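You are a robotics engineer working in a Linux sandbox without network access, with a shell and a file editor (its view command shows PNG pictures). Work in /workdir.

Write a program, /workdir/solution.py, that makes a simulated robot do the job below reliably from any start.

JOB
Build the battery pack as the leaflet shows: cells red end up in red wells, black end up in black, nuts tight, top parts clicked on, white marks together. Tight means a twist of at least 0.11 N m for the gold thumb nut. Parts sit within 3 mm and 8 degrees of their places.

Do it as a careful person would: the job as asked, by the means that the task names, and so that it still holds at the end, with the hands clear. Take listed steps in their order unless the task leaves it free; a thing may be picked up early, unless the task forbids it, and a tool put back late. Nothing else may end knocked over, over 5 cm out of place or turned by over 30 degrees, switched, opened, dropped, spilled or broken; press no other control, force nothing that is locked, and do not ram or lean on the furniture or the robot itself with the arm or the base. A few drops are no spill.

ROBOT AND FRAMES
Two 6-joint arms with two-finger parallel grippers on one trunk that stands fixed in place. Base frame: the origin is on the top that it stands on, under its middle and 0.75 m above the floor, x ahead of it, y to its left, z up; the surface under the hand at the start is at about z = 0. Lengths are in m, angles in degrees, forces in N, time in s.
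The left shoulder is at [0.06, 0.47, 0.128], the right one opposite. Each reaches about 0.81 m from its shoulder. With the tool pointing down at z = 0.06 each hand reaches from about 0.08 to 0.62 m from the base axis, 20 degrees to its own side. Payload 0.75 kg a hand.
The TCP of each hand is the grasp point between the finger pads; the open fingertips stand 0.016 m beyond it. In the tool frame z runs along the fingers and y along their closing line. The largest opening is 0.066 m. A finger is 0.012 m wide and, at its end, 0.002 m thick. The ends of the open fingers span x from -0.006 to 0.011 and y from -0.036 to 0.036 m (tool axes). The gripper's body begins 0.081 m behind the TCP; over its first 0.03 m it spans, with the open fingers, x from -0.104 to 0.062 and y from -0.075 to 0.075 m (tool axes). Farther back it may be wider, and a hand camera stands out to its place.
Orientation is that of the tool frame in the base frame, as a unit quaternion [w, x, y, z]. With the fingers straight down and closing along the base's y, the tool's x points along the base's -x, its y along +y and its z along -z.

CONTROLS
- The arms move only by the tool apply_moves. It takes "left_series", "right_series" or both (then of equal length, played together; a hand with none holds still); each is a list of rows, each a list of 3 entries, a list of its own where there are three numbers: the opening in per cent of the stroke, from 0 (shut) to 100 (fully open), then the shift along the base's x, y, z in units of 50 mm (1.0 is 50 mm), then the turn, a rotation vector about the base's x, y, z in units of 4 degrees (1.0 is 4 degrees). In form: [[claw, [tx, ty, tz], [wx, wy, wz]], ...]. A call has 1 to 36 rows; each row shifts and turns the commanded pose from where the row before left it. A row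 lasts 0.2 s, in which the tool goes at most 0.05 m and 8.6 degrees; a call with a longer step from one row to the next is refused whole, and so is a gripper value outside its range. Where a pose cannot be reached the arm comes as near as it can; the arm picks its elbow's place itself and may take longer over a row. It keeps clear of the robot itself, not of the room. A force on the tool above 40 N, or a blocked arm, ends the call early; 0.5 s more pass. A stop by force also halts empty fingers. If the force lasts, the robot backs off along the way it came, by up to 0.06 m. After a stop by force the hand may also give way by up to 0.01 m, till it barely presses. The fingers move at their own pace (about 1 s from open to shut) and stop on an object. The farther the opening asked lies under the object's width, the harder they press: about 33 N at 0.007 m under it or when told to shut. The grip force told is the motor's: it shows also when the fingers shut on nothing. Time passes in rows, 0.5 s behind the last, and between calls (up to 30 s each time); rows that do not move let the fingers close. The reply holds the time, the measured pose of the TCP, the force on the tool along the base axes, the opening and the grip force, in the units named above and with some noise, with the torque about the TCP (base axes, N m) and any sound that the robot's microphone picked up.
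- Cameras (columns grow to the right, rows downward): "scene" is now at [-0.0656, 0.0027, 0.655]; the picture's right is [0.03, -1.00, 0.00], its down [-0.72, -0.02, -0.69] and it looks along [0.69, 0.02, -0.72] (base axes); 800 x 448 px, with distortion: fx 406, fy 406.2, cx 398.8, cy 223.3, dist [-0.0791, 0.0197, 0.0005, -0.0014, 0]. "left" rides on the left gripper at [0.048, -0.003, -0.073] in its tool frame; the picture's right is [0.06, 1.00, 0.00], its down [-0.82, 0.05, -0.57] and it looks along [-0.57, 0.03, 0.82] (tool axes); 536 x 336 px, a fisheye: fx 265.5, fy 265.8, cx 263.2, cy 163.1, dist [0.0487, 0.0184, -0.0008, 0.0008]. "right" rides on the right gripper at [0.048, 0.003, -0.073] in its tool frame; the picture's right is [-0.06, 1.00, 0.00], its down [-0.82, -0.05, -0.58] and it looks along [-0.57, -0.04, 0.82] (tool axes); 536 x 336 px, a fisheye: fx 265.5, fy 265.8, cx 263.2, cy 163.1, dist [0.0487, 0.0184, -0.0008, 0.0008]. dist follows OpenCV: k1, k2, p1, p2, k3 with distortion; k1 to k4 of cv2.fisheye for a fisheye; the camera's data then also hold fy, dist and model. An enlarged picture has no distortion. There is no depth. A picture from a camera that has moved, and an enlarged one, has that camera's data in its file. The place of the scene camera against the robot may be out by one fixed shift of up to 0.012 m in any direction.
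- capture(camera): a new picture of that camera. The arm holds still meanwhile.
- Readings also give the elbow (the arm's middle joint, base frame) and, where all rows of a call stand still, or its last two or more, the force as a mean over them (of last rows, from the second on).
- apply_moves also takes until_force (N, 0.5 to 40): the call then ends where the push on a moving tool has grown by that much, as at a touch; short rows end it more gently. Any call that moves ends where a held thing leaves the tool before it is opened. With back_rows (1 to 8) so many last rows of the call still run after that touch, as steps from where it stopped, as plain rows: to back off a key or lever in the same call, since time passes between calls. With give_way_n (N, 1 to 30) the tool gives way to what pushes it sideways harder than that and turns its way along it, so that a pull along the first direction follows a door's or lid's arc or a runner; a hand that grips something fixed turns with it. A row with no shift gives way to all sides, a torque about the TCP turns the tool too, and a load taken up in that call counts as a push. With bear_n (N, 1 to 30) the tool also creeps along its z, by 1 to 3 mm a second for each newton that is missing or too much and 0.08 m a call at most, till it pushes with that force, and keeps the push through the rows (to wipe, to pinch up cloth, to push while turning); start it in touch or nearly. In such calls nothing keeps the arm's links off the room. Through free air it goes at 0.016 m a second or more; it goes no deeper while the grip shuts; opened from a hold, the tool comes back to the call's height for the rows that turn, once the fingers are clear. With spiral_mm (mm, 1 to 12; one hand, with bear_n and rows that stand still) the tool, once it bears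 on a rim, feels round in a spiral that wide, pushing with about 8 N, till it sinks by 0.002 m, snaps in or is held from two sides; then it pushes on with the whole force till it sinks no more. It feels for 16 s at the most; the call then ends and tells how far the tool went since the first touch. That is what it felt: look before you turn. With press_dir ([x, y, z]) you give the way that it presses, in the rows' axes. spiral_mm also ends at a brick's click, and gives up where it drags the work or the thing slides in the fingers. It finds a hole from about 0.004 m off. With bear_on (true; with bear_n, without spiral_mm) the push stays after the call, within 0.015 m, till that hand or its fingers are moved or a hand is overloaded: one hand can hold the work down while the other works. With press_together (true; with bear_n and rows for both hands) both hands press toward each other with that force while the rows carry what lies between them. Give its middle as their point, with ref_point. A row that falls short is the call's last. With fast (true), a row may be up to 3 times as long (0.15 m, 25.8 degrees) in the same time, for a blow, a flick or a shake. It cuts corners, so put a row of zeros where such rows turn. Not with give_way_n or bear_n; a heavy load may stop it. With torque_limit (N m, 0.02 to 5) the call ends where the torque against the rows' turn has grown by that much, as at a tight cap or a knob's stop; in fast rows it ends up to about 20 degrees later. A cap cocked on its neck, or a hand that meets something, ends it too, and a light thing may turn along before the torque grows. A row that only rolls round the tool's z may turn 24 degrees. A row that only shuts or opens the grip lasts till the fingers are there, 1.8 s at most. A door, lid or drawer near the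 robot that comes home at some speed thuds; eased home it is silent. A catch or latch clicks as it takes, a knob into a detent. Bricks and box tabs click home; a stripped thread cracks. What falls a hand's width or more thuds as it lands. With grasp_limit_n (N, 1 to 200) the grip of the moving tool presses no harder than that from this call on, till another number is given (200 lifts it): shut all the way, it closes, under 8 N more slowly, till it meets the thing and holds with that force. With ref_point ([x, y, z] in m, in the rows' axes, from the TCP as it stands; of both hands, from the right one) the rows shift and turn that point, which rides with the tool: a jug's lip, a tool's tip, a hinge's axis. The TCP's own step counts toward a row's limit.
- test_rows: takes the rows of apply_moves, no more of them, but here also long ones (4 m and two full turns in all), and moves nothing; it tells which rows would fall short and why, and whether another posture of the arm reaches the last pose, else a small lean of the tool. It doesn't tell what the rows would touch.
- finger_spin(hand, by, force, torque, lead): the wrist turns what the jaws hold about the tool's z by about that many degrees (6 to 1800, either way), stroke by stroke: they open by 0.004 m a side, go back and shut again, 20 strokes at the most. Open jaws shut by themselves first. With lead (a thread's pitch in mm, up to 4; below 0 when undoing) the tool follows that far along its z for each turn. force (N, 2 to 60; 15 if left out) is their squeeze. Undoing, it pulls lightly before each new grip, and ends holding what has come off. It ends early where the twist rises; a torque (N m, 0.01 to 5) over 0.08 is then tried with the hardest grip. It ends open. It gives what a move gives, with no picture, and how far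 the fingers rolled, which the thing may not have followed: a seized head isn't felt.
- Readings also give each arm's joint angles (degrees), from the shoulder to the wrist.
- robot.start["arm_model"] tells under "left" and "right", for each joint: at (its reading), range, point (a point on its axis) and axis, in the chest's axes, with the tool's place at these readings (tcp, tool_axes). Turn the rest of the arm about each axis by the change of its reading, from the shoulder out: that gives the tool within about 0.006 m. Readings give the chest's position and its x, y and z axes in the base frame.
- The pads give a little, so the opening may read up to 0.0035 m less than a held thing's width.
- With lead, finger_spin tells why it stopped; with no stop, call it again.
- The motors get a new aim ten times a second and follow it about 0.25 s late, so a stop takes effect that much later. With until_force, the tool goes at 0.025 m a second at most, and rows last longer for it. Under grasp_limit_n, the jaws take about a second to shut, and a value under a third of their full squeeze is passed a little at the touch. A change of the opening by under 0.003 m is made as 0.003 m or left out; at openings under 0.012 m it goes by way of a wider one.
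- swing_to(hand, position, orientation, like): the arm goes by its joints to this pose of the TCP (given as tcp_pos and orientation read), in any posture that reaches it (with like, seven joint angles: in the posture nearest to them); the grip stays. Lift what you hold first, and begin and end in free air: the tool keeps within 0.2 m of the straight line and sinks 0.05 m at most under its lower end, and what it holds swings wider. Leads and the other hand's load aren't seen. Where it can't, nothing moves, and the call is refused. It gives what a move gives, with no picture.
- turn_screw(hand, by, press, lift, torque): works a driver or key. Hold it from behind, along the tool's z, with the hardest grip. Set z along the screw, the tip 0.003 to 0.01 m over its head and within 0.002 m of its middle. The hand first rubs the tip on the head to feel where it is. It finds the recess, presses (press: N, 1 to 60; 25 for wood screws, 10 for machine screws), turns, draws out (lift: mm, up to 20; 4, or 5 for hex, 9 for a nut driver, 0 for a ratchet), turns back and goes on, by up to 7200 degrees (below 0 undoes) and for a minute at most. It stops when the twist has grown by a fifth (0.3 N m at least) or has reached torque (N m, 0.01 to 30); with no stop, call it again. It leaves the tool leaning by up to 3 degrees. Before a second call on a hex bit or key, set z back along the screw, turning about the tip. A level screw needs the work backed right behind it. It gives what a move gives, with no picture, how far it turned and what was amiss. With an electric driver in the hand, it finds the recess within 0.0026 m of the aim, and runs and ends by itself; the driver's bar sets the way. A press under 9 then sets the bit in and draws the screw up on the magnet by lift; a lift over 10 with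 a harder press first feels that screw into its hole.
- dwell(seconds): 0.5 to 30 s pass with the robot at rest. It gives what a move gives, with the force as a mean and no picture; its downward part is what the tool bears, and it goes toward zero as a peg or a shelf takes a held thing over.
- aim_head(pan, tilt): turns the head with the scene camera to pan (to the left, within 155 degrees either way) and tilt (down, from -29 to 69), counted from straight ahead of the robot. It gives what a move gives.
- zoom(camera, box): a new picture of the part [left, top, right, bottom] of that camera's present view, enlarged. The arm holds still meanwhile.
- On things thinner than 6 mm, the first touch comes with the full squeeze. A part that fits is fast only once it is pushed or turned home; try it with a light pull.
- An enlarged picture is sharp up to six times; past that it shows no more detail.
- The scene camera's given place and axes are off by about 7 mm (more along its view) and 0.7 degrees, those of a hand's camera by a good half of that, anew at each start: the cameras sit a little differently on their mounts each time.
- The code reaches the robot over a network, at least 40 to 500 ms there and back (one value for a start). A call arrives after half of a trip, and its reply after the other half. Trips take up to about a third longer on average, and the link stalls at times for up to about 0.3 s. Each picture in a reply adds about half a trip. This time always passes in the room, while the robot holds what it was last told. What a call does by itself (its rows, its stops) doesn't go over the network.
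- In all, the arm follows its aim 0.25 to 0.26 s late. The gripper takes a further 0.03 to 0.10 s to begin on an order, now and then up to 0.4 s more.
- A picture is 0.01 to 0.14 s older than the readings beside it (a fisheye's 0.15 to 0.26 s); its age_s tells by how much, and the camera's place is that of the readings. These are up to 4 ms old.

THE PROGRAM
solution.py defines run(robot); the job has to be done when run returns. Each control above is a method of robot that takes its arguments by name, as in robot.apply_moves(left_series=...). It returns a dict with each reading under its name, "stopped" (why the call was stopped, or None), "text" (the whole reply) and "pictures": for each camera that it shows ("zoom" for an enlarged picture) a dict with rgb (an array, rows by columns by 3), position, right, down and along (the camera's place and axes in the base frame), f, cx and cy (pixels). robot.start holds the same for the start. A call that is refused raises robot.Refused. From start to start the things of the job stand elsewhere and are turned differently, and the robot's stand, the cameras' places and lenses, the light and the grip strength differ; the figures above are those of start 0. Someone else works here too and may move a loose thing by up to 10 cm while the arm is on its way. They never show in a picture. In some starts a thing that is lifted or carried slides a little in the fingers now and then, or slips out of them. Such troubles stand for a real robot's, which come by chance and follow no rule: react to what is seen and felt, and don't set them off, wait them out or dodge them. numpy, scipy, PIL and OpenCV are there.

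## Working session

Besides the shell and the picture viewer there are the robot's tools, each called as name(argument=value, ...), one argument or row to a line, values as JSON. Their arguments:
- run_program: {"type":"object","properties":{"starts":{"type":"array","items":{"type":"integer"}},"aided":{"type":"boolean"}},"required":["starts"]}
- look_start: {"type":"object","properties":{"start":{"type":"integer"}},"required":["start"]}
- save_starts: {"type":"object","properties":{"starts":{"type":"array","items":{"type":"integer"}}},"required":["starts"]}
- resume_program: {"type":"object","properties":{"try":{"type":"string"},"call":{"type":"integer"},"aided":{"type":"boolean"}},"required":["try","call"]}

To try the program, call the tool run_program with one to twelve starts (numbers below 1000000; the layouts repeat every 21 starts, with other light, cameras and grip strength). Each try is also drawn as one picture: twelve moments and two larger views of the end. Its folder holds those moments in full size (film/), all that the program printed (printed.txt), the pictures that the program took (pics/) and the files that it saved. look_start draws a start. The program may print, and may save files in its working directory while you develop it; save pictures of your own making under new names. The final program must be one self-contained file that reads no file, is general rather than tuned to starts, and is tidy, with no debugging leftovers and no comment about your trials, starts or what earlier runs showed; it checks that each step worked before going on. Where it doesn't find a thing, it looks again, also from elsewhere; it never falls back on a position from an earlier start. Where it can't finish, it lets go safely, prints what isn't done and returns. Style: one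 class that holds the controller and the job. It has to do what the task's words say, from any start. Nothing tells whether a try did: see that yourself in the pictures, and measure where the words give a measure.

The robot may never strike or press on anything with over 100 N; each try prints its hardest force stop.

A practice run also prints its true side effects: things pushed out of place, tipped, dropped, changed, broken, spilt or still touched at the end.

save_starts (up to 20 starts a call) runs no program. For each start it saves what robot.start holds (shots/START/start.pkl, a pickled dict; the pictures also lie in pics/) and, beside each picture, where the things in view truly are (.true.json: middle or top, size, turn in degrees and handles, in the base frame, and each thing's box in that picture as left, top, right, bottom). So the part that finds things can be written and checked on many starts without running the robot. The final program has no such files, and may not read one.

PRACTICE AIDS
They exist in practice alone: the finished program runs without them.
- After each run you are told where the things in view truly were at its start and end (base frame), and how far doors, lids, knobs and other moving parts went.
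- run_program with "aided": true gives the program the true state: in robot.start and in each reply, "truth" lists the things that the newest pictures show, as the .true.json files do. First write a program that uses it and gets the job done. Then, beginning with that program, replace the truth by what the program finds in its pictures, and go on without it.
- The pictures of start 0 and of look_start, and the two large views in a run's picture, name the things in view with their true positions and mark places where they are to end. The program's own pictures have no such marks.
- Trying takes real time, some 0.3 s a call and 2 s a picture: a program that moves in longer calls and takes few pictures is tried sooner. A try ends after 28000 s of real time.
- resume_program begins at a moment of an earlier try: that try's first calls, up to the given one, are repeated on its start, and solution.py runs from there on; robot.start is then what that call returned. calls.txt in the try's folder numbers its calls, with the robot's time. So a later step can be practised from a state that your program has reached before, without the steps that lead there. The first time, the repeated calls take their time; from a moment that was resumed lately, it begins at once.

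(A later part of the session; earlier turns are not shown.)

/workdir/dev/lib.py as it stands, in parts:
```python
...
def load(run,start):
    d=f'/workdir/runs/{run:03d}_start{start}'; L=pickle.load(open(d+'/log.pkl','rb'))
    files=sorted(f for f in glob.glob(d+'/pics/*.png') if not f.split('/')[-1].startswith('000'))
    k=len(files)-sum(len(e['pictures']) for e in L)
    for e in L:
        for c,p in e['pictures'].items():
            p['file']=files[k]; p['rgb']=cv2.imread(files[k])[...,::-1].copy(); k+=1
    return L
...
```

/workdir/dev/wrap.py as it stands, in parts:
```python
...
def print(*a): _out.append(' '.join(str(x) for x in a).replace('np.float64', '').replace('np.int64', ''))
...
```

```bash
cd /workdir; cat src/50_job.py; cat dev/wrap.py; cat dev/lib.py; cat dev/snap.sh; cat dev/p1.py
```

```text
    # ------------------------------------------------------------ the job

    def seated(self, kind):
        return next((part for part in self.parts if part.place and part.kind is kind), None)

    def host(self, target):
        """The seated part that a place lies on, if it does not lie on the holder."""
        return self.seated(target.on)

    def seat(self, target):
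        return (self.host(target) or self.holder).T @ target.T

    def occupant(self, target):
        return next((part for part in self.parts if part.place is target), None)

    def done(self, target):
        return any(part.place is target and part.fast for part in self.parts)

    def miss(self, part, target):
        """How far a part lies from a place: sideways, in height, and by its turn."""
        seat = self.seat(target)
        shift = middle(part) - place(seat, part.shape.middle)
        if len(part.kind.spins) > 2:
            return norm(shift[:2]), shift[2], angle(part.T[:3, 2], seat[:3, 2])
        return norm(shift[:2]), shift[2], min(apart(part.T, seat @ spin)[1] for spin in part.kind.spins)

    def confirm(self, arm, part, pushed_home):
        """Looks whether a part that was let go is in its place, and whether it is all the way down."""
        self.look(arm, self.region(arm, part), [(part, 1.5, 2)], 3)
        aside, high, turned = self.miss(part, part.place)
        self.note('miss', part, part.place)
        if part.score < 0.3:
            self.forget(part)
        elif aside > 2.6 or turned > 7 or high > part.kind.gates[-1] - 1:
            part.place = None
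        else:
            part.fast = pushed_home and high < 1.6

    def bring(self, target):
        """Takes a loose part to a place, or one stage nearer to it."""
        self.survey()
        if not self.loose(target.kind):
            self.hunt(target.kind)
        seat = self.seat(target)
        parts = sorted(self.loose(target.kind), key=lambda part: norm(middle(part) - seat[:3, 3]))
        if not parts:
            raise RuntimeError(f'no loose {target.kind.name} is in sight')
        route, part = min(((self.plan(part, seat), part) for part in parts[:2]), key=lambda pair: pair[0].cost)
        self.note('plan', route)
        if not route.stops:
            raise RuntimeError(f'no way was found to bring a {target.kind.name} to its place')
        first, *stages, last = route.stops
        self.pick(part, first)
        if stages and not stages[0].aloft:
            return self.lay_down(first.arm, stages[0].T)
        if stages:
            self.hand_over(part, *stages)
        clicks = self.clicks
        self.insert(last.arm, target)
        self.let_go(last.arm)
        self.rise(last.arm, 35)
        self.confirm(last.arm, part, part.kind is not NUT and (self.clicks > clicks or not target.on))

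    def fasten(self, part):
        """Makes a part fast that is in its place; one that will not go down is to be taken out again."""
        if part.kind is NUT:
            self.tighten(part)
        else:
            self.confirm(self.press(part), part, True)
        if not part.fast:
            part.place = None

    def recover(self):
        """Frees both hands and takes them out of the way."""
        for arm in sorted(self.arms, key=lambda one: one.held is not None):
            if arm.held and arm.opening < arm.width - 5:
                self.forget(arm.held)
                self.let_go(arm, 14)
            if arm.held and arm.held.place:
                self.let_go(arm)
            if place(arm.T, TIP)[2] < 150:
                self.rise(arm, 40)
            if arm.held:
                self.find_pack(self.tiles()[0])
                self.lay_down(arm)
            self.park(arm)

    def persist(self, step, done, tries=10):
        """Repeats a step till it is done; after any trouble the hands are freed first."""
        troubled = False
        for _ in range(tries):
            if done():
                break
            try:
                if troubled:
                    self.recover()
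                troubled = False
                step()
            except (RuntimeError, ValueError, cv2.error, self.robot.Refused) as trouble:
                print(f'Trouble: {trouble}.')
                self.note('trouble', trouble)
                troubled = True
        return done()

    def fill(self, target):
        return self.persist(lambda: self.fasten(part) if (part := self.occupant(target)) else self.bring(target),
                            lambda: self.done(target))

    def prepare(self):
        for arm in self.arms:
            goal = joint_angles(arm.shoulder, pose([330, 620 * arm.side, 260], tool(30 * arm.side, 0)))
            raised = arm.read - 8 * np.eye(6)[1]
            self.drive(arm, [*np.linspace(arm.read, raised, 4)[1:], *np.linspace(raised, goal, 22)[1:]])
            self.trust(arm)
        self.find_fixtures()
        self.survey()
        for arm in self.arms:
            self.calibrate(arm)

    def build(self):
        self.prepare()
        for target in PLACES:
            if not self.fill(target):
                break
        self.recover()


import pickle, time, traceback
np.set_printoptions(precision=2, suppress=True, linewidth=200)
_out = []
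def print(*a): _out.append(' '.join(str(x) for x in a).replace('np.float64', '').replace('np.int64', ''))
def r2(x): return np.round(np.asarray(x, float), 2)
class Dev(PackBuilder):
    def __init__(s, robot):
        s.log = []; s.ready = []; s.n = 0; s.start = {k: v for k, v in robot.start.items()}
        global SNAP
        if robot.start['t'] < 5: SNAP = None
        if SNAP: s.robot = robot; restore(s, SNAP)
        else: super().__init__(robot)
    def call(s, control, **kw):
        pre = {a.name: dict(aim=a.aim.copy(), way=a.way.copy(), command=a.command.copy(), read=a.read.copy()) for a in s.arms}
        r = super().call(control, **kw); s.n += 1
        d = {k: v for k, v in r.items() if k != 'pictures'}
        d['pictures'] = {c: {k: v for k, v in p.items() if k != 'rgb'} for c, p in r.get('pictures', {}).items()}
        d.update(control=control, args=kw, pre=pre, who=[f.name for f in traceback.extract_stack()[-8:-1]], post={a.name: dict(read=a.read.copy(), T=a.T.copy()) for a in s.arms})
        s.log.append(d)
        if r.get('stopped'): print(s.n, 'STOPPED', r['stopped'])
        snd = [l for l in r.get('text', '').split('\n') if any(w in l for w in ('sound', 'heard', 'click', 'thud', 'crack', 'microphone', 'snap'))]
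        if snd: print(s.n, 'SOUND', snd)
        return r
    def learn(s, arm, free, view):
        m = arm.mount; q = free.step @ inverse(free.prior) @ free.step; super().learn(arm, free, view); s.last = free
        if q > 25: print(s.n, '  SURPRISE', round(q))
        if not s.parts or arm.name not in s.ready: print(s.n, '  cal', r2(free.step), r2(twist_between(m, arm.mount)))
    def look(s, arm, points, subjects, reach=3):
        before = [p.T.copy() for p, _, _ in subjects]; g = arm.grip.copy() if arm.held else None
        v = super().look(arm, points, subjects, reach)
        print(s.n, '  look', arm.name[0], r2(s.last.step), *[(p.kind.name, round(p.score, 2), r2(twist_between(b if p is not arm.held else g, p.T if p is not arm.held else arm.grip)).tolist()) for (p, _, _), b in zip(subjects, before)], 'H', r2(agreement(v, s.holder)))
        return v
    def tiles(s):
        v = super().tiles()
        if s.parts: print(s.n, ' tiles H', r2(agreement(v, s.holder)), ' '.join(f"{p.kind.name[:3]}{'*' * bool(p.place)}:{a[0]:.2f}/{a[1]}" for p in s.parts for a in [agreement(v, p)]))
        return v
    def calibrate(s, arm):
        super().calibrate(arm); s.ready.append(arm.name); print(s.n, 'calib', arm.name, arm.errors[:9], 'mount', twist_between(arm.given_mount, arm.mount))
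    def note(s, what, *a):
        if what == 'plan':
            print(s.n, 'plan', round(a[0].cost, 1), [(t.arm.name, round(angle(-(t.T @ t.hold.T)[:3, 2], Z)), round(t.hold.width), joint_angles(t.arm.base, t.T @ t.hold.T).round().astype(int).tolist()) for t in a[0].stops]); return
        if what == 'mount': print(s.n, 'mount', r2(twist_between(a[0].given_mount, a[0].mount)), [r2(agreement([v], t)).tolist() for v, t in a[1]]); s.pairs = None; return
        if what == 'miss': print(s.n, '  miss', r2(s.miss(*a)), 'holder', r2(twist_between(s.tray.T, s.holder.T)[[0, 1, 5]])); return
        if what == 'trouble':
            if not isinstance(a[0], RuntimeError): print(traceback.format_exc()[-900:])
            return
        if what == 'twist': print(s.n, '    twist', round(a[1][-1] - a[1][0], 3), 'lag', r2(twist_between(true_pose(a[0], a[0].aim), a[0].T))); return
        if what == 'nut': print(s.n, '    nut', r2(s.miss(a[0], a[0].place)), 'holder', r2(twist_between(s.tray.T, s.holder.T)[[0, 1, 5]])); return
        if what == 'stroke': print(s.n, 'stroke', a[0].name, round(angle(-a[1][:3, 2], Z)), a[2], joint_angles(a[0].base, a[1]).round()); return
        if what == 'bear': print(s.n, '    bear', r2(twist_between(true_pose(a[0], a[0].aim), a[0].T)), s.log[-1].get(a[0].name + '_mean force')); return
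        arm, seat = a[:2]; part = a[2] if len(a) > 2 else arm.held
        h = (part.shape.high - part.shape.low)[2] / 2
        foot = part.shape.middle - h * Z * np.sign(seat[2, 2])
        last = [e for e in s.log if arm.name + '_wrist_force' in e][-1]
        print(s.n, '   ', what, place(part.T, foot) - place(seat, foot), twist_between(seat, part.T)[3:], 'F', last[arm.name + '_wrist_force'], 'open', round(arm.opening, 1))
    def fill(s, target):
        k = [i for i, p in enumerate(PLACES) if p is target][0]
        open(f'snap_{k}.txt', 'w').write(f'{s.n} ' + snapshot(s)); print(s.n, '=====', k, target.name, 'cpu', round(time.process_time()))
        return super().fill(target)
    def build(s):
        if not SNAP: s.prepare()
        for target in PLACES[:UPTO]:
            if not s.done(target) and not s.fill(target): print('GAVE UP', target.name); break
        else: print('ALL DONE')
        if UPTO > 15: s.recover()
    def save(s):
        pickle.dump(s.log, open('log.pkl', 'wb')); pickle.dump(s.start, open('start.pkl', 'wb'))
def run(robot):
    b = Dev(robot)
    try: b.build()
    except Exception: print(traceback.format_exc()[-1500:])
    finally: b.save(); print('calls', b.n, 'cpu', round(time.process_time())); open('dev.txt', 'w').write('\n'.join(_out) + '\n')

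import io, base64, zlib
def _named():
    out = {}
    for k, v in globals().items():
        if isinstance(v, Record) and k.isupper():
            out[k] = v
            if hasattr(v, 'shape') and k != 'BASE': out[k + '.shape'] = v.shape
    for k, v in enumerate(FINGERTIPS + FINGER_ROOTS + [l for _, l in LINKS]): out['arm%d' % k] = v
    for k, v in enumerate(PLACES): out['place%d' % k] = v
    return out
def snapshot(s):
    ids = {id(v): k for k, v in _named().items()}; f = io.BytesIO()
    class P(pickle.Pickler):
        def persistent_id(_, o): return ids.get(id(o)) if isinstance(o, Record) else None
    d = {k: v for k, v in vars(s).items() if k not in ('robot', 'log', 'start', 'last')}
    d['lenses'] = {c: {**p, 'rgb': np.zeros(p['rgb'].shape[:2] + (0,))} for c, p in s.lenses.items()}
    P(f).dump(d); return base64.b64encode(zlib.compress(f.getvalue())).decode()
def restore(s, text):
    names = _named()
    class U(pickle.Unpickler):
        def persistent_load(_, k): return names[k]
    vars(s).update(U(io.BytesIO(zlib.decompress(base64.b64decode(text)))).load())
SNAP, UPTO = None, 99
import glob,pickle,sys,time,json
import subprocess
_t=''.join(open(f).read() for f in sorted(glob.glob('/workdir/src/*.py')))+open('/workdir/dev/wrap.py').read()
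open('/tmp/all.py','w').write(_t); exec(compile(_t,'/tmp/all.py','exec'))
_logprint=print
del print
np.set_printoptions(precision=2,suppress=True,linewidth=190)
sys.path.append('/workdir'); from mont import mont
def load(run,start):
    d=f'/workdir/runs/{run:03d}_start{start}'; L=pickle.load(open(d+'/log.pkl','rb'))
    files=sorted(f for f in glob.glob(d+'/pics/*.png') if not f.split('/')[-1].startswith('000'))
    k=len(files)-sum(len(e['pictures']) for e in L)
    for e in L:
        for c,p in e['pictures'].items():
            p['file']=files[k]; p['rgb']=cv2.imread(files[k])[...,::-1].copy(); k+=1
    return L
def draw(view,bodies=None,scale=1,allpts=False):
    im=np.clip(view.rgb[...,::-1],0,255).astype(np.uint8); im=cv2.resize(im,None,fx=scale,fy=scale,interpolation=cv2.INTER_CUBIC)
    for b in (view.scene if bodies is None else bodies):
        loc=b.shape.points if allpts else visible_edges(view,b).local
        for p in project(view,place(b.T,loc)):
            cv2.circle(im,tuple(int(round(16*((v+.5)*scale-.5))) for v in np.clip(p,-1e3,1e4)),10,(255,0,255),-1,cv2.LINE_AA,4)
    return im

_build0=Dev.build
class End(BaseException): pass
class Replay:
    class Refused(Exception): pass
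    def __init__(s,run,start,upto=10**9):
        s.L=load(run,start); s.k=0; s.upto=upto; s.start=pickle.load(open(f'/workdir/runs/{run:03d}_start{start}/start.pkl','rb'))
    def __getattr__(s,name):
        def f(**kw):
            if s.k>=min(len(s.L),s.upto): raise End
            e=s.L[s.k]
            if e['control']!=name or e['args'].get('camera')!=kw.get('camera'):
                print('diverged at',s.k+1,e['control'],name); raise End
            s.k+=1; return e
        return f
def replay(run,start,upto=10**9,cls=None):
    globals().update(SNAP=None,UPTO=99); Dev.build=_build0
    exec(open(f'/workdir/runs/{run:03d}_start{start}/solution.py').read().split('SNAP, UPTO = None, 99')[1],globals())
    b=(cls or Dev)(Replay(run,start,upto))
    globals()['print']=_logprint
    try: b.build()
    except End: pass
    except RuntimeError as e: _logprint('RuntimeError',e)
    finally: del globals()['print']
    return b
#!/bin/bash
# snap.sh run_dir k -> dev/snap.py
cd /workdir; python3 - "$@" <<'P'
import sys
n,t=open(f'runs/{sys.argv[1]}/snap_{sys.argv[2]}.txt').read().split()
open('dev/snap.py','w').write(f'SNAP = {t!r}\n'); print('call',n)
P
exec(open('/workdir/dev/lib.py').read())
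import builtins; P=builtins.print
TN={'pack cell':CELL,'cell spacer frame':SPACER,'cell link':LINK,'pack cover':COVER,'gold thumb nut':NUT,'balance module':MODULE,'green plug-in fuse':FUSE,'yellow dust cap':CAP}
def world(s):
    S=pickle.load(open(f'shots/{s}/start.pkl','rb')); b=Dev(Record(start=S)); T={}
    for f in glob.glob(f'shots/{s}/pics/*.true.json'):
        for t in json.load(open(f))['things']: T[(t['name'],tuple(t['centre']))]=t
    X0=[t for t in T.values() if 'spacer' in t['name']][0]['centre'][0]*1000+75
    b.fixtures=[body(sh,pose([X0,30,5])) for sh in (HOLDER,TRAY,HOLDER_PLATE,BENCH)]; b.holder,b.tray,b.plate=b.fixtures[:3]
    b.eye=pose([-72,0,645])
    for t in T.values():
        c=np.array(t['centre'])*1000
        if 'leaflet' in t['name']: b.fixtures+=[body(sh,pose([c[0],c[1],0],turn((t['yaw']-90)*Z))) for sh in (LEAFLET_FOOT,LEAFLET_SHEET,LEAFLET_RIBS)]
        if t['name'] in TN:
            k=TN[t['name']]; yaw=t['yaw']-(0 if k is LINK and 0 else 90)
            R=turn(yaw*Z)@(k.rests[0] if t['tilt']>45 else np.eye(3))
            b.parts.append(body(k.shape,pose(c-R@k.shape.middle,R),kind=k,place=None))
    for a in b.arms:
        a.errors[6]=OFF; b.follow(a,pose([330,620*a.side,260],tool(30*a.side,0)))
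    return b,X0
OFF=-10
if __name__=='__main__':
  for s in map(int,sys.argv[1:]):
    b,X0=world(s); P('start',s,X0)
    for tg in PLACES:
        t=time.time(); seat=b.seat(tg); parts=sorted(b.loose(tg.kind),key=lambda p:norm(middle(p)-seat[:3,3]))
        if not parts: P('  none',tg.name); continue
        r,p=min(((b.plan(p,seat),p) for p in parts[:2]),key=lambda x:x[0].cost)
        P('  ',tg.kind.name[:5],round(r.cost),[(x.arm.name[0],round(angle(-(x.T@x.hold.T)[:3,2],Z)),round(x.hold.width)) for x in r.stops],round(time.time()-t),'s')
        p.T=seat; p.place=tg
```

```bash
cd /workdir; cat src/30_vision.py src/35_search.py
```

```text
# ---------------------------------------------------------------- vision

def camera_pose(picture):
    u, _, vt = np.linalg.svd(np.column_stack([picture['right'], picture['down'], picture['along']]))
    return pose(1000 * np.array(picture['position']), u @ vt)


def zoom_box(picture, points):
    """The part of a camera's distorted picture that holds these points of its frame."""
    k, size = picture['dist'], np.array(picture['rgb'].shape[1::-1])
    out, ahead = norm(points[:, :2], axis=1, keepdims=True) + 1e-9, points[:, 2:]
    r = np.minimum(np.arctan2(out, ahead), 1) if len(k) == 4 else np.minimum(out / np.maximum(ahead, 1), 1.5)
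    pixels = [picture['cx'], picture['cy']] + picture['f'] * r * (1 + k[0] * r ** 2 + k[1] * r ** 4) * points[:, :2] / out
    low, high = np.clip([pixels.min(0), pixels.max(0)], 0, size)
    half = np.maximum((high - low) / 2, 40)
    centre = np.clip((low + high) / 2, half, size - half)
    return [int(edge) for edge in np.r_[centre - half, centre + half]]


def make_view(picture, T, scene):
    """A pinhole picture of a scene from camera pose T, balanced so that the tray comes out mid grey."""
    rgb = picture['rgb'].astype(np.float32)
    view = Record(T=T, scene=scene, f=picture['f'], centre=np.array([picture['cx'], picture['cy']]),
                  size=np.array(rgb.shape[1::-1]), shares={})
    few = rgb[::4, ::4].reshape(-1, 3)
    value = few.max(1)
    grey = few[(value - few.min(1) < 0.17 * value) & (value > 62) & (value < 215)]
    if len(grey) > 0.03 * len(few):
        rgb *= 128 / np.median(grey, axis=0)
    view.rgb = cv2.GaussianBlur(rgb, (0, 0), 0.7)
    return view


def project(view, points):
    p = place(inverse(view.T), points)
    return view.centre + view.f * p[..., :2] / np.maximum(p[..., 2:], 1)


def sight(view, pixels):
    """The unit rays through pixels."""
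    p = (np.asarray(pixels, float) - view.centre) / view.f
    return unit(np.concatenate([p, np.ones_like(p[..., :1])], -1)) @ view.T[:3, :3].T


def at_height(view, pixels, z):
    rays = sight(view, pixels)
    return view.T[:3, 3] + rays * (z - view.T[2, 3]) / np.minimum(rays[..., 2:], -1e-3)


def in_frame(view, pixels, margin=3):
    return ((pixels > margin) & (pixels < view.size - 1 - margin)).all(-1)


def pixels_per_mm(view, point):
    return view.f / max((point - view.T[:3, 3]) @ view.T[:3, 2], 20)


def among(thing, things):
    return any(thing is other for other in things)


def colour_shares(rgb):
    """How well each pixel of a float image fits each colour class, from 0 to 1, along a new last axis."""
    hue, saturation, value = cv2.split(cv2.cvtColor(rgb, cv2.COLOR_RGB2HSV))
    lit = ramp(saturation * value, 8, 22)

    def vivid(centre, width, least):
        return ramp(np.abs(wrap(hue - centre)), width + 7, width) * ramp(saturation, least - 0.12, least + 0.05) * lit

    plain = 1 - ramp(saturation, 0.2, 0.38) * lit
    shares = [vivid(357, 11, 0.33), vivid(24, 8, 0.38), vivid(54, 17, 0.36), vivid(49, 9, 0.42), vivid(130, 14, 0.52),
              vivid(187, 12, 0.45), vivid(226, 14, 0.35), plain * ramp(value, 85, 165), plain * ramp(value, 115, 70),
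              plain * ramp(value, 20, 45) * ramp(value, 225, 180), plain,
              vivid(150, 18, 0.18), np.ones_like(hue)]
    return np.stack(shares, -1)


def coarse_shares(view, cell):
    """The colour shares of the view in square cells of so many pixels, with a stricter white."""
    if cell not in view.shares:
        width, height = view.size // cell
        small = cv2.resize(view.rgb[:height * cell, :width * cell], (width, height), interpolation=cv2.INTER_AREA)
        shares = colour_shares(small).astype(np.float32)
        shares[..., WHITE] *= ramp(small.max(2), 145, 180)
        view.shares[cell] = shares
    return view.shares[cell]


def visible_edges(view, thing):
    """The body's edge points that the view should show, with what it should show to either side of them."""
    eye = view.T[:3, 3]
    local, tangents = outline(thing.shape, place(inverse(thing.T), eye))
    points = place(thing.T, local)
    pixels = project(view, points)
    index = np.flatnonzero(in_frame(view, pixels, 6) & ((points - eye) @ view.T[:3, 2] > 25))
    distance = norm(points[index] - eye, axis=1)
    index = index[cast(view.scene, eye, unit(points[index] - eye))[0] > distance - 0.5]
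    along = unit(project(view, points[index] + 0.1 * tangents[index] @ thing.T[:3, :3].T) - pixels[index])
    across = along[:, ::-1] * [1, -1]
    slot = np.c_[pixels[index] // 5, np.abs(along[:, 0]) > 0.7]
    single = np.unique(slot, axis=0, return_index=True)[1]
    index, across = index[single], across[single]
    _, colours, normals, _ = cast(view.scene, eye, sight(view, np.vstack([pixels[index] + s * across for s in (-2, 2)])))
    colours, normals = colours.reshape(2, -1), normals.reshape(2, -1, 3)
    shade = BRIGHTNESS[colours] * (0.5 + 0.5 * np.maximum(normals[..., 2], 0))
    alike = (normals[0] * normals[1]).sum(1) > 0.7
    creased = ~alike & (np.abs(shade[0] - shade[1]) > 0.15 * shade.max(0)) & ~np.isin(colours[0], (BLACK, GOLD))
    keep = (colours[0] != colours[1]) | creased
    plain = np.isin(colours, (BLACK, GREY, WHITE)).all(0) | (colours[0] == colours[1])
    contrast = np.log(shade[1] / shade[0])
    rise = np.where(plain & (np.abs(contrast) > 0.3), np.sign(contrast), 0)
    return Record(local=local[index[keep]], across=across[keep], colours=colours[:, keep], rise=rise[keep])


def edge_scores(view, pixels, edges, reach):
    """How much the picture looks like each expected edge, at each whole step across it within reach."""
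    steps = np.arange(-reach - 4, reach + 5)
    along = edges.across[:, ::-1] * [1, -1]
    grid = pixels[:, None] + steps[:, None] * edges.across[:, None]
    profile = sum(cv2.remap(view.rgb, (grid + s * along[:, None]).astype(np.float32), None, cv2.INTER_LINEAR,
                            borderMode=cv2.BORDER_REPLICATE) for s in (-1.3, 0, 1.3)) / 3
    change = (profile[:, 2:] - profile[:, :-2]) / 2
    slope = norm(change, axis=2)
    shares = colour_shares(profile)
    shares[..., [GOLD, MAT]] = np.maximum(shares[..., [GOLD, MAT]], 0.6)  # gold mirrors, and cameras bleach the mat
    rows = np.arange(len(pixels))
    before, after = shares[rows, 1:-7, edges.colours[0]], shares[rows, 7:-1, edges.colours[1]]
    swapped = shares[rows, 1:-7, edges.colours[1]] * shares[rows, 7:-1, edges.colours[0]]
    differ = ((edges.colours[0] != edges.colours[1]) & (edges.rise == 0))[:, None]
    inner = slope[:, 3:-3]
    score = inner / (inner + 6) * ramp(inner, 1.2, 2.5) * (0.12 + 0.88 * before) * (0.12 + 0.88 * after)
    score *= np.where(differ, 1 - 0.7 * swapped, 1) * (change[:, 3:-3].sum(2) * edges.rise[:, None] >= 0)
    return score, slope[:, 2:-2]


def find_edges(view, thing, reach):
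    """The body's visible edge points, with where the picture shows each of them and how surely."""
    edges = visible_edges(view, thing)
    edges.pixels, edges.sure, edges.reach = project(view, place(thing.T, edges.local)), np.zeros(0), reach
    if len(edges.local):
        score, slope = edge_scores(view, edges.pixels, edges, reach)
        steps = np.arange(-reach, reach + 1)
        score = score * (slope[:, 1:-1] >= np.maximum(slope[:, :-2], slope[:, 2:]))
        best = (score * np.exp(-0.4 * (steps / reach) ** 2)).argmax(1)
        rows = np.arange(len(best))
        a, b, c = (slope[rows, best + k] for k in range(3))
        offset = steps[best] + np.clip(0.5 * (a - c) / np.minimum(a - 2 * b + c, -1e-6), -0.5, 0.5)
        edges.pixels += offset[:, None] * edges.across
        edges.sure = np.where(score[rows, best] > 0.06, score[rows, best], 0)
    return edges


def edge_errors(view, thing, edges):
    return ((edges.pixels - project(view, place(thing.T, edges.local))) * edges.across).sum(1)


def agreement(views, thing):
    """The share of the body's expected edges that the views show, and the number of those expected."""
    hits = []
    for view in views:
        edges = find_edges(view, thing, 3)
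        slack = np.clip(0.45 * pixels_per_mm(view, middle(thing)), 1.4, 2.5)
        hits += list((edges.sure > 0.12) & (np.abs(edge_errors(view, thing, edges)) < slack))
    return sum(hits) / (len(hits) + 2), len(hits)


def darkness(view, thing, shifts):
    """How much darker the picture is just inside a black body's outline than outside, for each shift of the view."""
    edges = visible_edges(view, thing)
    outward = np.where(edges.colours[0] == BLACK, 4, -4)[:, None] * edges.across
    pixels = project(view, place(thing.T, edges.local) - shifts[:, None])
    shade = np.log(cv2.GaussianBlur(view.rgb.max(2), (0, 0), 1.5) + 8)
    inside, outside = (cv2.remap(shade, (pixels + side * outward).astype(np.float32), None, cv2.INTER_LINEAR,
                                 borderMode=cv2.BORDER_REPLICATE) for side in (-1, 1))
    return np.clip(outside - inside, -0.3, 1).sum(1)


def freedom(members, pivot, shift, twist):
    """One unknown motion of bodies or views, with its expected shift and twist about a pivot."""
    spread = np.r_[np.ones(3) * shift, np.ones(3) * twist]
    return Record(members=members, pivot=np.array(pivot, float), step=np.zeros(6), prior=np.diag(spread ** 2))


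def adjust(matches, freedoms, strictness):
    """One robust least-squares step of the freedoms toward matched edge points."""
    H = block_diag(*[inverse(f.prior) for f in freedoms])
    g = -H @ np.concatenate([f.step for f in freedoms])
    for view, thing, edges in matches:
        points, error = place(thing.T, edges.local), edge_errors(view, thing, edges)
        seen = place(inverse(view.T), points)
        pull = np.c_[edges.across, -(edges.across * seen[:, :2]).sum(1) / seen[:, 2]]
        pull = (pull * view.f / seen[:, 2:]) @ view.T[:3, :3].T
        J = np.zeros((len(points), len(g)))
        for k, f in enumerate(freedoms):
            sign = among(thing, f.members) - among(view, f.members)
            if sign:
                J[:, 6 * k:6 * k + 6] = sign * np.c_[pull, np.radians(np.cross(points - f.pivot, pull))]
        tolerance = edges.reach / strictness
        weight = edges.sure / (1 + (error / tolerance) ** 2) ** 2
        weight *= 60 / (60 + weight.sum()) * 3 / max(tolerance, 1) ** 2
        H += J.T @ (weight[:, None] * J)
        g += J.T @ (weight * error)
    covariance = inverse(H)
    for k, (f, step) in enumerate(zip(freedoms, (covariance @ g).reshape(-1, 6))):
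        motion = shifted(about(f.pivot, step[3:]), step[:3])
        for member in f.members:
            member.T = motion @ member.T
        f.step, f.pivot = f.step + step, f.pivot + step[:3]
        f.doubt = covariance[6 * k:6 * k + 6, 6 * k:6 * k + 6]


def fit(pairs, freedoms, reach):
    """Moves the freedoms till the edges of each (view, body) pair lie on those of the picture, within reach."""
    for share in (1, 0.7, 0.4, 0.2, 0):
        matches = [(view, thing, find_edges(view, thing, int(np.clip(
            share * reach * pixels_per_mm(view, middle(thing)), 3, 24)))) for view, thing in pairs]
        for strictness in (1.7, 2.5, 3.3):
            adjust(matches, freedoms, strictness)


def best_shift(view, bodies, reach):
    """The shift in pixels, within reach, that lays the bodies' colours best over the picture, and how well."""
    pixels = project(view, np.vstack([place(b.T, b.shape.points) for b in bodies]))
    low, high = np.maximum(pixels.min(0) - 12, 0), np.minimum(pixels.max(0) + 12, view.size - 1)
    if (high - low < 12).any():
        return np.zeros(2), 0.0
    cell = int(np.clip(np.sqrt(np.prod(high - low)) / 45, 2, 6))
    shares = coarse_shares(view, cell)
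    low, high = (low // cell).astype(int), np.minimum(high // cell, np.array(shares.shape[1::-1]) - 1).astype(int)
    grid = np.stack(np.meshgrid(*map(np.arange, low, high + 1)), -1)
    _, colour, _, which = cast(view.scene, view.T[:3, 3], sight(view, (grid.reshape(-1, 2) + 0.5) * cell - 0.5))
    colour, which = colour.reshape(grid.shape[:2]), which.reshape(grid.shape[:2])
    own = np.isin(which, [i for i, b in enumerate(view.scene) if among(b, bodies)])
    span = int(reach // cell) + 1
    total, area = np.zeros((2 * span + 1,) * 2, np.float32), 0
    for paint in range(GREY):
        mask = (own & (colour == paint)).astype(np.float32)
        if mask.sum() > 3:
            rim = cv2.dilate(mask, np.ones((7, 7))) * (colour != paint) * (own | (colour != BLACK))
            worth = (0.4 if paint in (BLACK, WHITE) else 1) / np.sqrt(mask.sum())
            window = np.pad(shares[..., paint], span)[low[1]:high[1] + 2 * span + 1, low[0]:high[0] + 2 * span + 1]
            kernel = mask - rim * min(1, 0.8 * mask.sum() / (rim.sum() + 1))
            total += worth * cv2.matchTemplate(window, kernel.astype(np.float32), cv2.TM_CCORR)
            area += worth * mask.sum()
    if not area:
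        return np.zeros(2), 0.0
    offsets = np.stack(np.meshgrid(*[np.arange(-span, span + 1)] * 2), -1) * cell
    total = total / area * (1 - 0.1 * (offsets ** 2).sum(-1) / reach ** 2)
    best = np.unravel_index(total.argmax(), total.shape)
    return offsets[best].astype(float), float(total[best])


def rough_fit(groups, freedoms, reach):
    """Moves the freedoms till the colours of each (view, bodies) group lie over those of the picture."""
    matches = []
    for view, bodies in groups:
        edges = visible_edges(view, bodies[0])
        if len(edges.local) > 10:
            point = edges.local.mean(0)
            shift, score = best_shift(view, bodies, reach * pixels_per_mm(view, place(bodies[0].T, point)))
            if score > 0.25:
                pixel = project(view, place(bodies[0].T, point)) + shift
                matches.append((view, bodies[0], Record(local=np.array([point, point]), across=np.eye(2), reach=30,
                                                        pixels=np.array([pixel, pixel]), sure=np.full(2, 600.0))))
    for _ in range(2):
        adjust(matches, freedoms, 1)


def refit(views, part):
    """Tries whether a part that fits badly fits better some way off."""
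    T, free = part.T, freedom([part], middle(part), 15, 8)
    rough_fit([(view, [part]) for view in views], [free], 20)
    fit([(view, part) for view in views], [free], 6)
    score = agreement(views, part)[0]
    part.T, part.score = (part.T, score) if score > part.score + 0.1 else (T, part.score)
# ---------------------------------------------------------------- finding things

def unexplained(view):
    """A copy of the view in which the parts of its scene are painted over."""
    cell = 2
    vivid = coarse_shares(view, cell)[..., :BLACK].max(2) > 0.2
    rows, columns = np.nonzero(vivid)
    colours = cast(view.scene, view.T[:3, 3], sight(view, (np.c_[columns, rows] + 0.5) * cell - 0.5))[1]
    known = np.zeros(vivid.shape, np.uint8)
    known[rows, columns] = colours < BLACK
    known = cv2.resize(cv2.dilate(known, np.ones((3, 3))), tuple(view.size), interpolation=cv2.INTER_NEAREST)
    return Record(**{**vars(view), 'shares': {}, 'rgb': np.where(known[..., None], np.float32(128), view.rgb)})


def blobs(view, colour):
    """The middles of the patches of a colour at the height of the tray, with their areas, largest first."""
    cell = 2
    mask = cv2.morphologyEx((coarse_shares(view, cell)[..., colour] > 0.5).astype(np.uint8), cv2.MORPH_OPEN,
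                            np.ones((2, 2)))
    count, labels = cv2.connectedComponents(cv2.dilate(mask, np.ones((3, 3))))
    found = []
    for k in range(1, count):
        pixels = (np.argwhere((labels == k) & (mask > 0))[:, ::-1] + 0.5) * cell - 0.5
        point = at_height(view, pixels.mean(0), 15)
        found.append(Record(pixel=pixels.mean(0), point=point,
                            area=len(pixels) * (cell / pixels_per_mm(view, point)) ** 2))
    return sorted(found, key=lambda blob: -blob.area)


def laid(view, kind, R, pixel, floor):
    """The pose of a part, turned by R, that rests on the floor with its middle at a pixel."""
    centre = R @ kind.shape.middle
    rise = centre[2] - (kind.shape.points @ R[2]).min()
    point = at_height(view, pixel, floor(at_height(view, pixel, TRAY_FLOOR + rise)) + rise)
    return pose(point - centre, R)


def recognise(view, blob, kinds, floor):
    """The part of one of these kinds that best explains a blob; its score is the share of its edges that show."""
    scene, tried = view.scene, []
    scale = pixels_per_mm(view, blob.point)
    for kind in kinds:
        size = kind.shape.radius
        for R in kind.rests:
            if any(part.kind is kind and part.score > 0.55 for part in tried):
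                break
            guesses = []
            for yaw in range(0, 360 // len(kind.spins) if abs(R[2, 2]) > 0.9 else 360, 15):
                part = body(kind.shape, laid(view, kind, turn(yaw * Z) @ R, blob.pixel, floor), kind=kind)
                view.scene = scene + [part]
                shift, part.overlap = best_shift(view, [part], 0.8 * size * scale)
                part.T = laid(view, kind, part.T[:3, :3], blob.pixel + shift, floor)
                guesses.append(part)
            for part in sorted(guesses, key=lambda guess: -guess.overlap)[:2 if len(kind.spins) > 1 else 4]:
                view.scene = scene + [part]
                tilt = max(size / 18, 2.5)
                fit([(view, part)], [freedom([part], middle(part), [10, 10, size / 12], [tilt, tilt, 10])],
                    0.14 * size)
                share, count = agreement([view], part)
                part.score = share * min(1, best_shift(view, [part], 2)[1] + 0.3)
                part.worth = (part.score - 0.3) * np.sqrt(count) * (1 if R is kind.rests[0] else 0.75)
                tried.append(part)
    view.scene = scene
    return max(tried, key=lambda part: part.worth)


def level(part):
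    """Takes a part that seems nearly level to be level."""
    for R in part.kind.rests:
        up = part.T[:3, :3] @ R[2]
        if angle(up, Z) < 2.2:
            part.T = about(middle(part), turn_onto(up, Z)) @ part.T


def leaflet_pose(view):
    """Where the leaflet's foot best fits a patch without mat that has mat behind it and to its sides."""
    step, half = 3, LEAFLET_FOOT.high[:2]
    grid = np.stack(np.meshgrid(np.arange(-100, 520, step), np.arange(-600, 600, step), [0], indexing='ij'), -1)[:, :, 0]
    mat = cv2.remap(coarse_shares(view, 2)[..., MAT], (project(view, grid) / 2).astype(np.float32), None,
                    cv2.INTER_LINEAR)
    patch = np.stack(np.meshgrid(np.arange(-180, 181, step), np.arange(-270, 271, step), indexing='ij'), -1)
    found = []
    for yaw in range(-20, 21, 2):
        local = patch @ turn(yaw * Z)[:2, :2]
        outside = (np.abs(local) - half).max(2)
        inside, border = (band & (local[..., 0] < 20) for band in (outside < 0, np.abs(outside - 8) < 8))
        fits = cv2.matchTemplate(mat, (border / border.sum() - 2 * inside / inside.sum()).astype(np.float32),
                                 cv2.TM_CCORR)
        i, j = np.unravel_index(fits.argmax(), fits.shape)
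        found.append(Record(score=fits[i, j], T=pose(grid[i, j] - np.r_[patch[0, 0], 0], turn(yaw * Z))))
    return max(found, key=lambda guess: guess.score)
```

```bash
cd /workdir; ls runs/023_start22 runs/023_start22/film | head -60; grep -v "  look\|  cal \|  feel\|looked\| tiles\|   nut \|  bear\|  down\|twist" runs/023_start22/dev.txt | cut -c1-190 | head -70
```

```text
runs/023_start22:
calls.txt
dev.txt
film
film.png
log.pkl
pics
printed.txt
snap_0.txt
snap_1.txt
snap_10.txt
snap_2.txt
snap_3.txt
snap_4.txt
snap_5.txt
snap_6.txt
snap_7.txt
snap_8.txt
snap_9.txt
solution.py
start.pkl

runs/023_start22/film:
00_0s.png
01_29s.png
02_56s.png
03_98s.png
04_142s.png
05_220s.png
06_278s.png
07_397s.png
08_568s.png
09_739s.png
10_820s.png
11_950s.png
35 mount [-3.45 -0.43 -2.02 -0.2   0.03  0.06] [[0.71, 43.0], [0.71, 47.0], [0.74, 48.0], [0.68, 51.0]]
45 calib left [ 0.06 -0.09  0.05  0.7   0.51  1.05  9.07  4.72 -0.58] mount [-3.3  -0.44 -2.32 -0.17  0.    0.04]
50 mount [-11.12   1.04   5.17   0.57   0.08   0.48] [[0.61, 42.0], [0.64, 42.0], [0.8, 52.0], [0.8, 49.0]]
60 calib right [ 0.55  0.04 -0.08 -1.38 -1.05 -4.47  4.91  7.05  0.3 ] mount [-10.99   1.36   4.68   0.71   0.09   0.57]
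60 ===== 0 a cell in a red well cpu 14
63 plan 10.0 [('right', 50, 18, [25, 38, 78, 56, 63, -103]), ('right', 50, 18, [49, 48, 57, -30, 30, 39])]
119     pushed [ 1.5  -1.13  0.41] [ 0.07  0.1  -0.18] F [-6.0, -8.1, 11.3] open 16.8
123   miss [0.63 0.08 1.02] holder [ 0.92 -1.22 -0.63]
123 ===== 1 a cell in a red well cpu 21
126 plan 9.9 [('right', 49, 18, [17, 30, 92, 64, 37, -88]), ('right', 50, 18, [50, 48, 57, -10, 26, 13])]
149 STOPPED stopped in row 2 (right hand): the force on the tool passed its limit at 40 N (the readings are from after the stop); the commanded pose is now the measured one
Trouble: the right arm was stopped (stopped in row 2 (right hand): the force on the tool passed its limit at 40 N (the readings are from after the stop); the commanded pose is now the measur
169 plan 7.0 [('left', 25, 18, [-40, 28, 83, -19, 49, 45]), ('left', 25, 18, [-45, 41, 60, 14, 58, -34])]
204     pushed [-1.31  1.23  0.63] [ 0.08  0.18 -0.07] F [1.0, -2.4, -0.7] open 17.3
208   miss [0.59 0.3  0.68] holder [ 0.72 -0.85 -0.65]
208 ===== 2 a cell in a red well cpu 34
211 plan 9.2 [('right', 44, 18, [20, 36, 78, 37, 31, -49]), ('right', 45, 18, [53, 43, 64, -40, 43, 61])]
242     pushed [ 0.07  0.51 -0.89] [-0.17 -0.13  0.15] F [-0.9, -0.1, 2.9] open 16.8
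246   miss [1.23 0.14 1.55] holder [ 0.54 -0.8  -0.56]
246 ===== 3 a cell in a black well cpu 40
249 plan 17.2 [('right', 40, 18, [1, 42, 65, 38, 85, 68]), ('right', 52, 18, [54, 35, 62, 25, 36, -13]), ('left', 35, 18, [-28, 26, 68, -35, 88, 95]), ('left', 55, 18, [-51, 41, 75, 65, 45, 
296     pushed [-0.07  0.49  0.51] [ 0.45 -0.61 -0.06] F [-1.5, 1.7, 6.3] open 17.0
300   miss [0.78 1.3  0.77] holder [ 0.44 -0.84 -0.57]
300 ===== 4 a cell in a black well cpu 50
303 plan 18.7 [('right', 40, 18, [-2, 42, 66, 42, 68, 88]), ('right', 52, 18, [54, 35, 62, 25, 36, -13]), ('left', 30, 18, [-30, 26, 67, -30, 88, 92]), ('left', 60, 18, [-57, 55, 51, 64, 54,
343 STOPPED stopped in row 22 (left hand): the force on the tool passed its limit at 40 N (the readings are from after the stop); the commanded pose is now the measured one
Trouble: the left arm was stopped (stopped in row 22 (left hand): the force on the tool passed its limit at 40 N (the readings are from after the stop); the commanded pose is now the measure
363 plan 10.1 [('left', 50, 18, [8, 33, 88, -37, 94, -42]), ('left', 50, 18, [-51, 43, 67, 52, 43, 104])]
396     pushed [ 3.58 -0.44  1.32] [ 0.08 -0.91 -0.23] F [2.5, -4.3, 5.9] open 17.0
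400   miss [0.66 1.51 0.5 ] holder [ 7.37 49.74 -5.81]
400 ===== 5 a cell in a black well cpu 73
403 plan 15.3 [('right', 39, 18, [26, 42, 64, 21, 39, -31]), ('right', 52, 18, [36, 23, 73, 43, 50, 101]), ('left', 56, 18, [-36, 23, 75, -51, 47, -94]), ('left', 35, 18, [-33, 35, 74, -26, 
449     pushed [ 0.26 -0.91  0.03] [-0.29  0.32  0.02] F [-7.9, 5.8, 2.7] open 16.8
453   miss [ 0.07 -0.78  0.43] holder [ 7.39 49.71 -5.81]
453 ===== 6 the spacer frame cpu 80
456 plan 11.7 [('right', 45, 21, [5, 20, 115, 63, 48, -117]), ('right', 45, 21, [38, 45, 60, 35, 40, -52])]
526     pushed [-0.63  0.48 -0.22] [-0.1  -0.14  0.26] F [0.8, -0.8, 4.9] open 18.7
530   miss [0.49 0.12 0.14] holder [11.47 51.69 -3.43]
530 ===== 7 a link cpu 88
533 plan 12.7 [('left', 35, 12, [-9, 54, 48, -35, 83, -76]), ('left', 35, 12, [-49, 45, 51, 28, 61, 126])]
564     pushed [-0.51  0.12 -0.26] [ 0.   -0.01  0.4 ] F [-6.0, 7.3, -4.6] open 10.8
568   miss [ 0.57 -1.13  0.94] holder [11.25 51.71 -3.48]
568 ===== 8 a link cpu 99
572 plan 10.1 [('left', 30, 12, [-25, 43, 66, 32, 71, -99]), ('left', 30, 12, [-45, 42, 55, 22, 62, -48])]
607     pushed [ 0.26 -0.34  0.55] [ 0.14 -0.03  0.22] F [-10.5, 8.8, 1.9] open 10.8
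611   miss [0.53 0.06 0.6 ] holder [11.58 51.7  -3.35]
611 ===== 9 a link cpu 105
615 plan 16.7 [('left', 52, 32, [-19, 45, 72, -61, 32, 82]), ('left', 50, 32, [-20, 42, 63, -52, 68, 91])]
641     pushed [0.63 0.29 0.17] [-0.27  0.08  0.09] F [-1.0, 0.8, 5.0] open 32.9
645   miss [0.19 0.02 0.26] holder [11.03 51.35 -3.18]
645 ===== 10 the cover cpu 112
648 plan 1000.0 []
Trouble: no way was found to bring a cover to its place.
653 plan 1000.0 []
Trouble: no way was found to bring a cover to its place.
656 plan 1000.0 []
Trouble: no way was found to bring a cover to its place.
659 plan 1000.0 []
Trouble: no way was found to bring a cover to its place.
662 plan 1000.0 []
Trouble: no way was found to bring a cover to its place.
665 plan 1000.0 []
Trouble: no way was found to bring a cover to its place.
668 plan 1000.0 []
Trouble: no way was found to bring a cover to its place.
671 plan 1000.0 []
Trouble: no way was found to bring a cover to its place.
674 plan 1000.0 []
Trouble: no way was found to bring a cover to its place.
677 plan 1000.0 []
```

```bash
cd /workdir; cat > dev/s1.py <<'E'
exec(open('/workdir/dev/lib.py').read())
run,start=map(int,sys.argv[1:3]); L=pickle.load(open(f'/workdir/runs/{run:03d}_start{start}/log.pkl','rb'))
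for n in range(int(sys.argv[3]),int(sys.argv[4])+1):
    e=L[n-1]; a=[k for k in e['args'] if k.endswith('series')]
    s=f"{n} {e['control']} {e['who'][-4:]}"
    if a:
        nm=a[0][:-7]; T=e['post'][nm]['T']
        s+=f" {nm} rows {len(e['args'][a[0]])} claw {e['args'][a[0]][0][0]:.0f} pos {T[:3,3].round()} z {T[:3,2].round(2)} q {e['post'][nm]['read'].round()} F {e[nm+'_wrist_force']} open {e[nm+'_opening']}"
    print(s)
    if e.get('stopped'): print('     ',e['text'][:400].replace('\n',' | '))
E
python3 dev/s1.py 23 22 140 153; python3 dev/s1.py 23 22 336 346; python3 dev/s1.py 23 21 1040 1050
```

```text
140 apply_moves ['settle', 'nudge', 'drive', 'play'] right rows 2 claw 48 pos [ 570. -195.   66.] z [ 0.39  0.66 -0.65] q [ 17.  29.  95.  67.  34. -87.] F [-4.1, -0.5, 3.8] open 0.0319
141 apply_moves ['settle', 'nudge', 'drive', 'play'] right rows 2 claw 48 pos [ 570. -194.   68.] z [ 0.39  0.66 -0.64] q [ 17.  29.  95.  68.  34. -88.] F [-1.2, 0.0, 3.3] open 0.0319
142 apply_moves ['close_on', 'set_jaws', 'drive', 'play'] right rows 3 claw 0 pos [ 570. -194.   67.] z [ 0.39  0.66 -0.64] q [ 17.  29.  95.  68.  34. -88.] F [-0.8, -0.5, 2.5] open 0.0168
143 apply_moves ['rise', 'glide', 'drive', 'play'] right rows 8 claw 0 pos [ 568. -195.  102.] z [ 0.39  0.65 -0.65] q [ 17.  25.  93.  60.  37. -78.] F [0.9, 0.9, -7.8] open 0.0168
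144 apply_moves ['insert', 'travel', 'drive', 'play'] right rows 25 claw 0 pos [529.  68. 130.] z [ 0.55  0.54 -0.63] q [50. 45. 53. -8. 33. 16.] F [-11.8, -14.7, -1.8] open 0.0168
145 zoom ['look', 'look', 'both_views', 'head_view']
146 zoom ['look', 'look', 'both_views', 'hand_view']
147 apply_moves ['insert', 'glide', 'drive', 'play'] right rows 8 claw 0 pos [529.  72. 113.] z [ 0.52  0.53 -0.68] q [49. 48. 49. -5. 37. 15.] F [-21.1, -24.8, -0.1] open 0.0168
148 apply_moves ['settle', 'nudge', 'drive', 'play'] right rows 4 claw 0 pos [529.  72. 110.] z [ 0.51  0.52 -0.68] q [50. 48. 48. -5. 38. 15.] F [-22.0, -24.0, 3.1] open 0.0168
149 apply_moves ['settle', 'nudge', 'drive', 'play'] right rows 3 claw 0 pos [531.  70. 113.] z [ 0.52  0.52 -0.68] q [49. 48. 48. -5. 38. 15.] F [-1.3, -1.6, 2.4] open 0.0168
      t: 195.3 | left_tcp_pos: [0.3245, 0.614, 0.26] | left_orientation: [0.005, -0.269, 0.963, -0.003] | left_wrist_force: [0.3, -0.2, -0.6] | left_moment: [-0.04, -0.02, -0.02] | left_opening: 0.03 | left_gripper_force: 0.1 | left_joint angles: [-28.9, -11.1, 0.0, 96.1, 0.5, 94.6, 2.3] | left_elbow: [0.0609, 0.47, 0.4339] | right_tcp_pos: [0.527, 0.0577, 0.1112] | right_orientation: [0.347, -0.291, 0.874, 0.176] | right_wr
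150 apply_moves ['settle', 'nudge', 'drive', 'play'] right rows 3 claw 0 pos [534.  70. 120.] z [ 0.52  0.52 -0.67] q [49. 48. 48. -5. 38. 15.] F [2.7, 3.1, -1.9] open 0.0168
151 apply_moves ['rise', 'glide', 'drive', 'play'] right rows 8 claw 0 pos [533.  72. 159.] z [ 0.52  0.53 -0.67] q [49. 48. 41. -4. 45. 14.] F [-7.2, -9.1, -6.7] open 0.0168
152 zoom ['recover', 'tiles', 'tiles', 'head_view']
153 zoom ['recover', 'tiles', 'tiles', 'head_view']
336 apply_moves ['settle', 'nudge', 'drive', 'play'] left rows 2 claw 64 pos [442. 151. 189.] z [-0.25 -0.43 -0.87] q [-30.  26.  66. -30.  88.  90.] F [17.3, -9.9, 3.8] open 0.042
337 apply_moves ['settle', 'nudge', 'drive', 'play'] left rows 2 claw 64 pos [441. 150. 189.] z [-0.25 -0.43 -0.87] q [-30.  26.  66. -30.  88.  90.] F [16.6, -8.7, 1.3] open 0.042
338 apply_moves ['settle', 'nudge', 'drive', 'play'] left rows 2 claw 64 pos [441. 151. 192.] z [-0.24 -0.43 -0.87] q [-30.  26.  66. -30.  88.  90.] F [18.0, -9.9, 3.4] open 0.042
339 apply_moves ['close_on', 'set_jaws', 'drive', 'play'] left rows 3 claw 0 pos [440. 151. 192.] z [-0.24 -0.43 -0.87] q [-30.  25.  66. -30.  88.  89.] F [7.7, -4.1, -0.7] open 0.0168
340 apply_moves ['let_go', 'set_jaws', 'drive', 'play'] right rows 3 claw 61 pos [416. 104. 185.] z [ 0.26  0.74 -0.62] q [54. 34. 63. 23. 35. -6.] F [3.1, 2.2, 2.6] open 0.0396
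341 apply_moves ['hand_over', 'glide', 'drive', 'play'] right rows 7 claw 61 pos [406.  72. 207.] z [ 0.26  0.74 -0.62] q [53. 26. 72. 25. 35. -8.] F [12.4, 16.3, 1.6] open 0.0396
342 apply_moves ['park', 'travel', 'drive', 'play'] right rows 24 claw 61 pos [ 332. -621.  262.] z [ 0.01 -0.01 -1.  ] q [-31. -10.  94.   1.  96.   4.] F [9.0, -4.8, 4.5] open 0.0396
343 apply_moves ['insert', 'travel', 'drive', 'play'] left rows 22 claw 0 pos [570.  22. 148.] z [ 0.87  0.02 -0.49] q [-54.  48.  49.  59.  56.  97.] F [-3.8, 8.9, 1.3] open 0.0168
      t: 494.9 | left_tcp_pos: [0.5598, 0.0144, 0.1467] | left_orientation: [0.02, 0.863, 0.04, 0.503] | left_wrist_force: [-3.8, 8.9, 1.3] | left_moment: [-0.07, -0.14, -0.26] | left_opening: 0.0168 | left_gripper_force: 33.4 | left_joint angles: [54.5, 48.3, 0.0, 48.9, -59.1, 56.1, -97.0] | left_elbow: [0.2131, 0.2551, 0.283] | right_tcp_pos: [0.3213, -0.624, 0.2621] | right_orientation: [-0.002, 0.301, 0.953, 0.011] | rig
344 apply_moves ['insert', 'travel', 'drive', 'play'] left rows 3 claw 0 pos [571.  22. 150.] z [ 0.88  0.01 -0.48] q [-54.  48.  49.  59.  56.  97.] F [2.0, -1.7, -2.1] open 0.0168
345 apply_moves ['rise', 'glide', 'drive', 'play'] left rows 8 claw 0 pos [567.  16. 195.] z [ 0.88  0.01 -0.48] q [-55.  48.  41.  55.  60. 105.] F [-0.1, 0.8, -7.8] open 0.0168
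346 zoom ['recover', 'tiles', 'tiles', 'head_view']
1040 zoom ['look', 'look', 'both_views', 'head_view']
1041 zoom ['look', 'look', 'both_views', 'hand_view']
1042 zoom ['survey', 'tiles', 'tiles', 'head_view']
1043 zoom ['survey', 'tiles', 'tiles', 'head_view']
1044 zoom ['survey', 'tiles', 'tiles', 'head_view']
1045 apply_moves ['park', 'travel', 'drive', 'play'] left rows 22 claw 61 pos [331. 622. 263.] z [ 0.01  0.   -1.  ] q [ 35. -12.  96.  -1.  97.   7.] F [0.3, 0.4, 4.3] open 0.0396
1046 apply_moves ['pick', 'travel', 'drive', 'play'] right rows 30 claw 64 pos [472. -28. 121.] z [ 0.54  0.04 -0.84] q [ 59.  40.  55. -31.  66.  57.] F [7.4, 15.2, 2.0] open 0.0411
      t: 1773.2 | left_tcp_pos: [0.3036, 0.6338, 0.2626] | left_orientation: [-0.004, -0.238, 0.971, -0.016] | left_wrist_force: [-1.2, 0.2, 0.5] | left_moment: [0.01, -0.15, -0.03] | left_opening: 0.0396 | left_gripper_force: 0.0 | left_joint angles: [-34.9, -11.4, 0.0, 95.9, 1.4, 96.6, -7.1] | left_elbow: [0.0591, 0.47, 0.434] | right_tcp_pos: [0.4563, -0.0021, 0.127] | right_orientation: [0.305, -0.086, 0.948, -0.007] | r
1047 apply_moves ['pick', 'travel', 'drive', 'play'] right rows 3 claw 64 pos [475. -31. 122.] z [ 0.54  0.04 -0.84] q [ 58.  40.  55. -31.  66.  57.] F [-0.6, -3.3, -5.8] open 0.0407
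1048 apply_moves ['rise', 'glide', 'drive', 'play'] right rows 8 claw 64 pos [474. -32. 172.] z [ 0.54  0.05 -0.84] q [ 58.  39.  47. -30.  73.  53.] F [-8.3, -12.9, -6.6] open 0.0407
1049 apply_moves ['park', 'travel', 'drive', 'play'] right rows 22 claw 64 pos [ 334. -624.  263.] z [ 0.01 -0.01 -1.  ] q [-25. -12.  96.  -5.  95.   0.] F [10.4, -3.6, 5.1] open 0.0407
1050 zoom ['survey', 'tiles', 'tiles', 'head_view']
```

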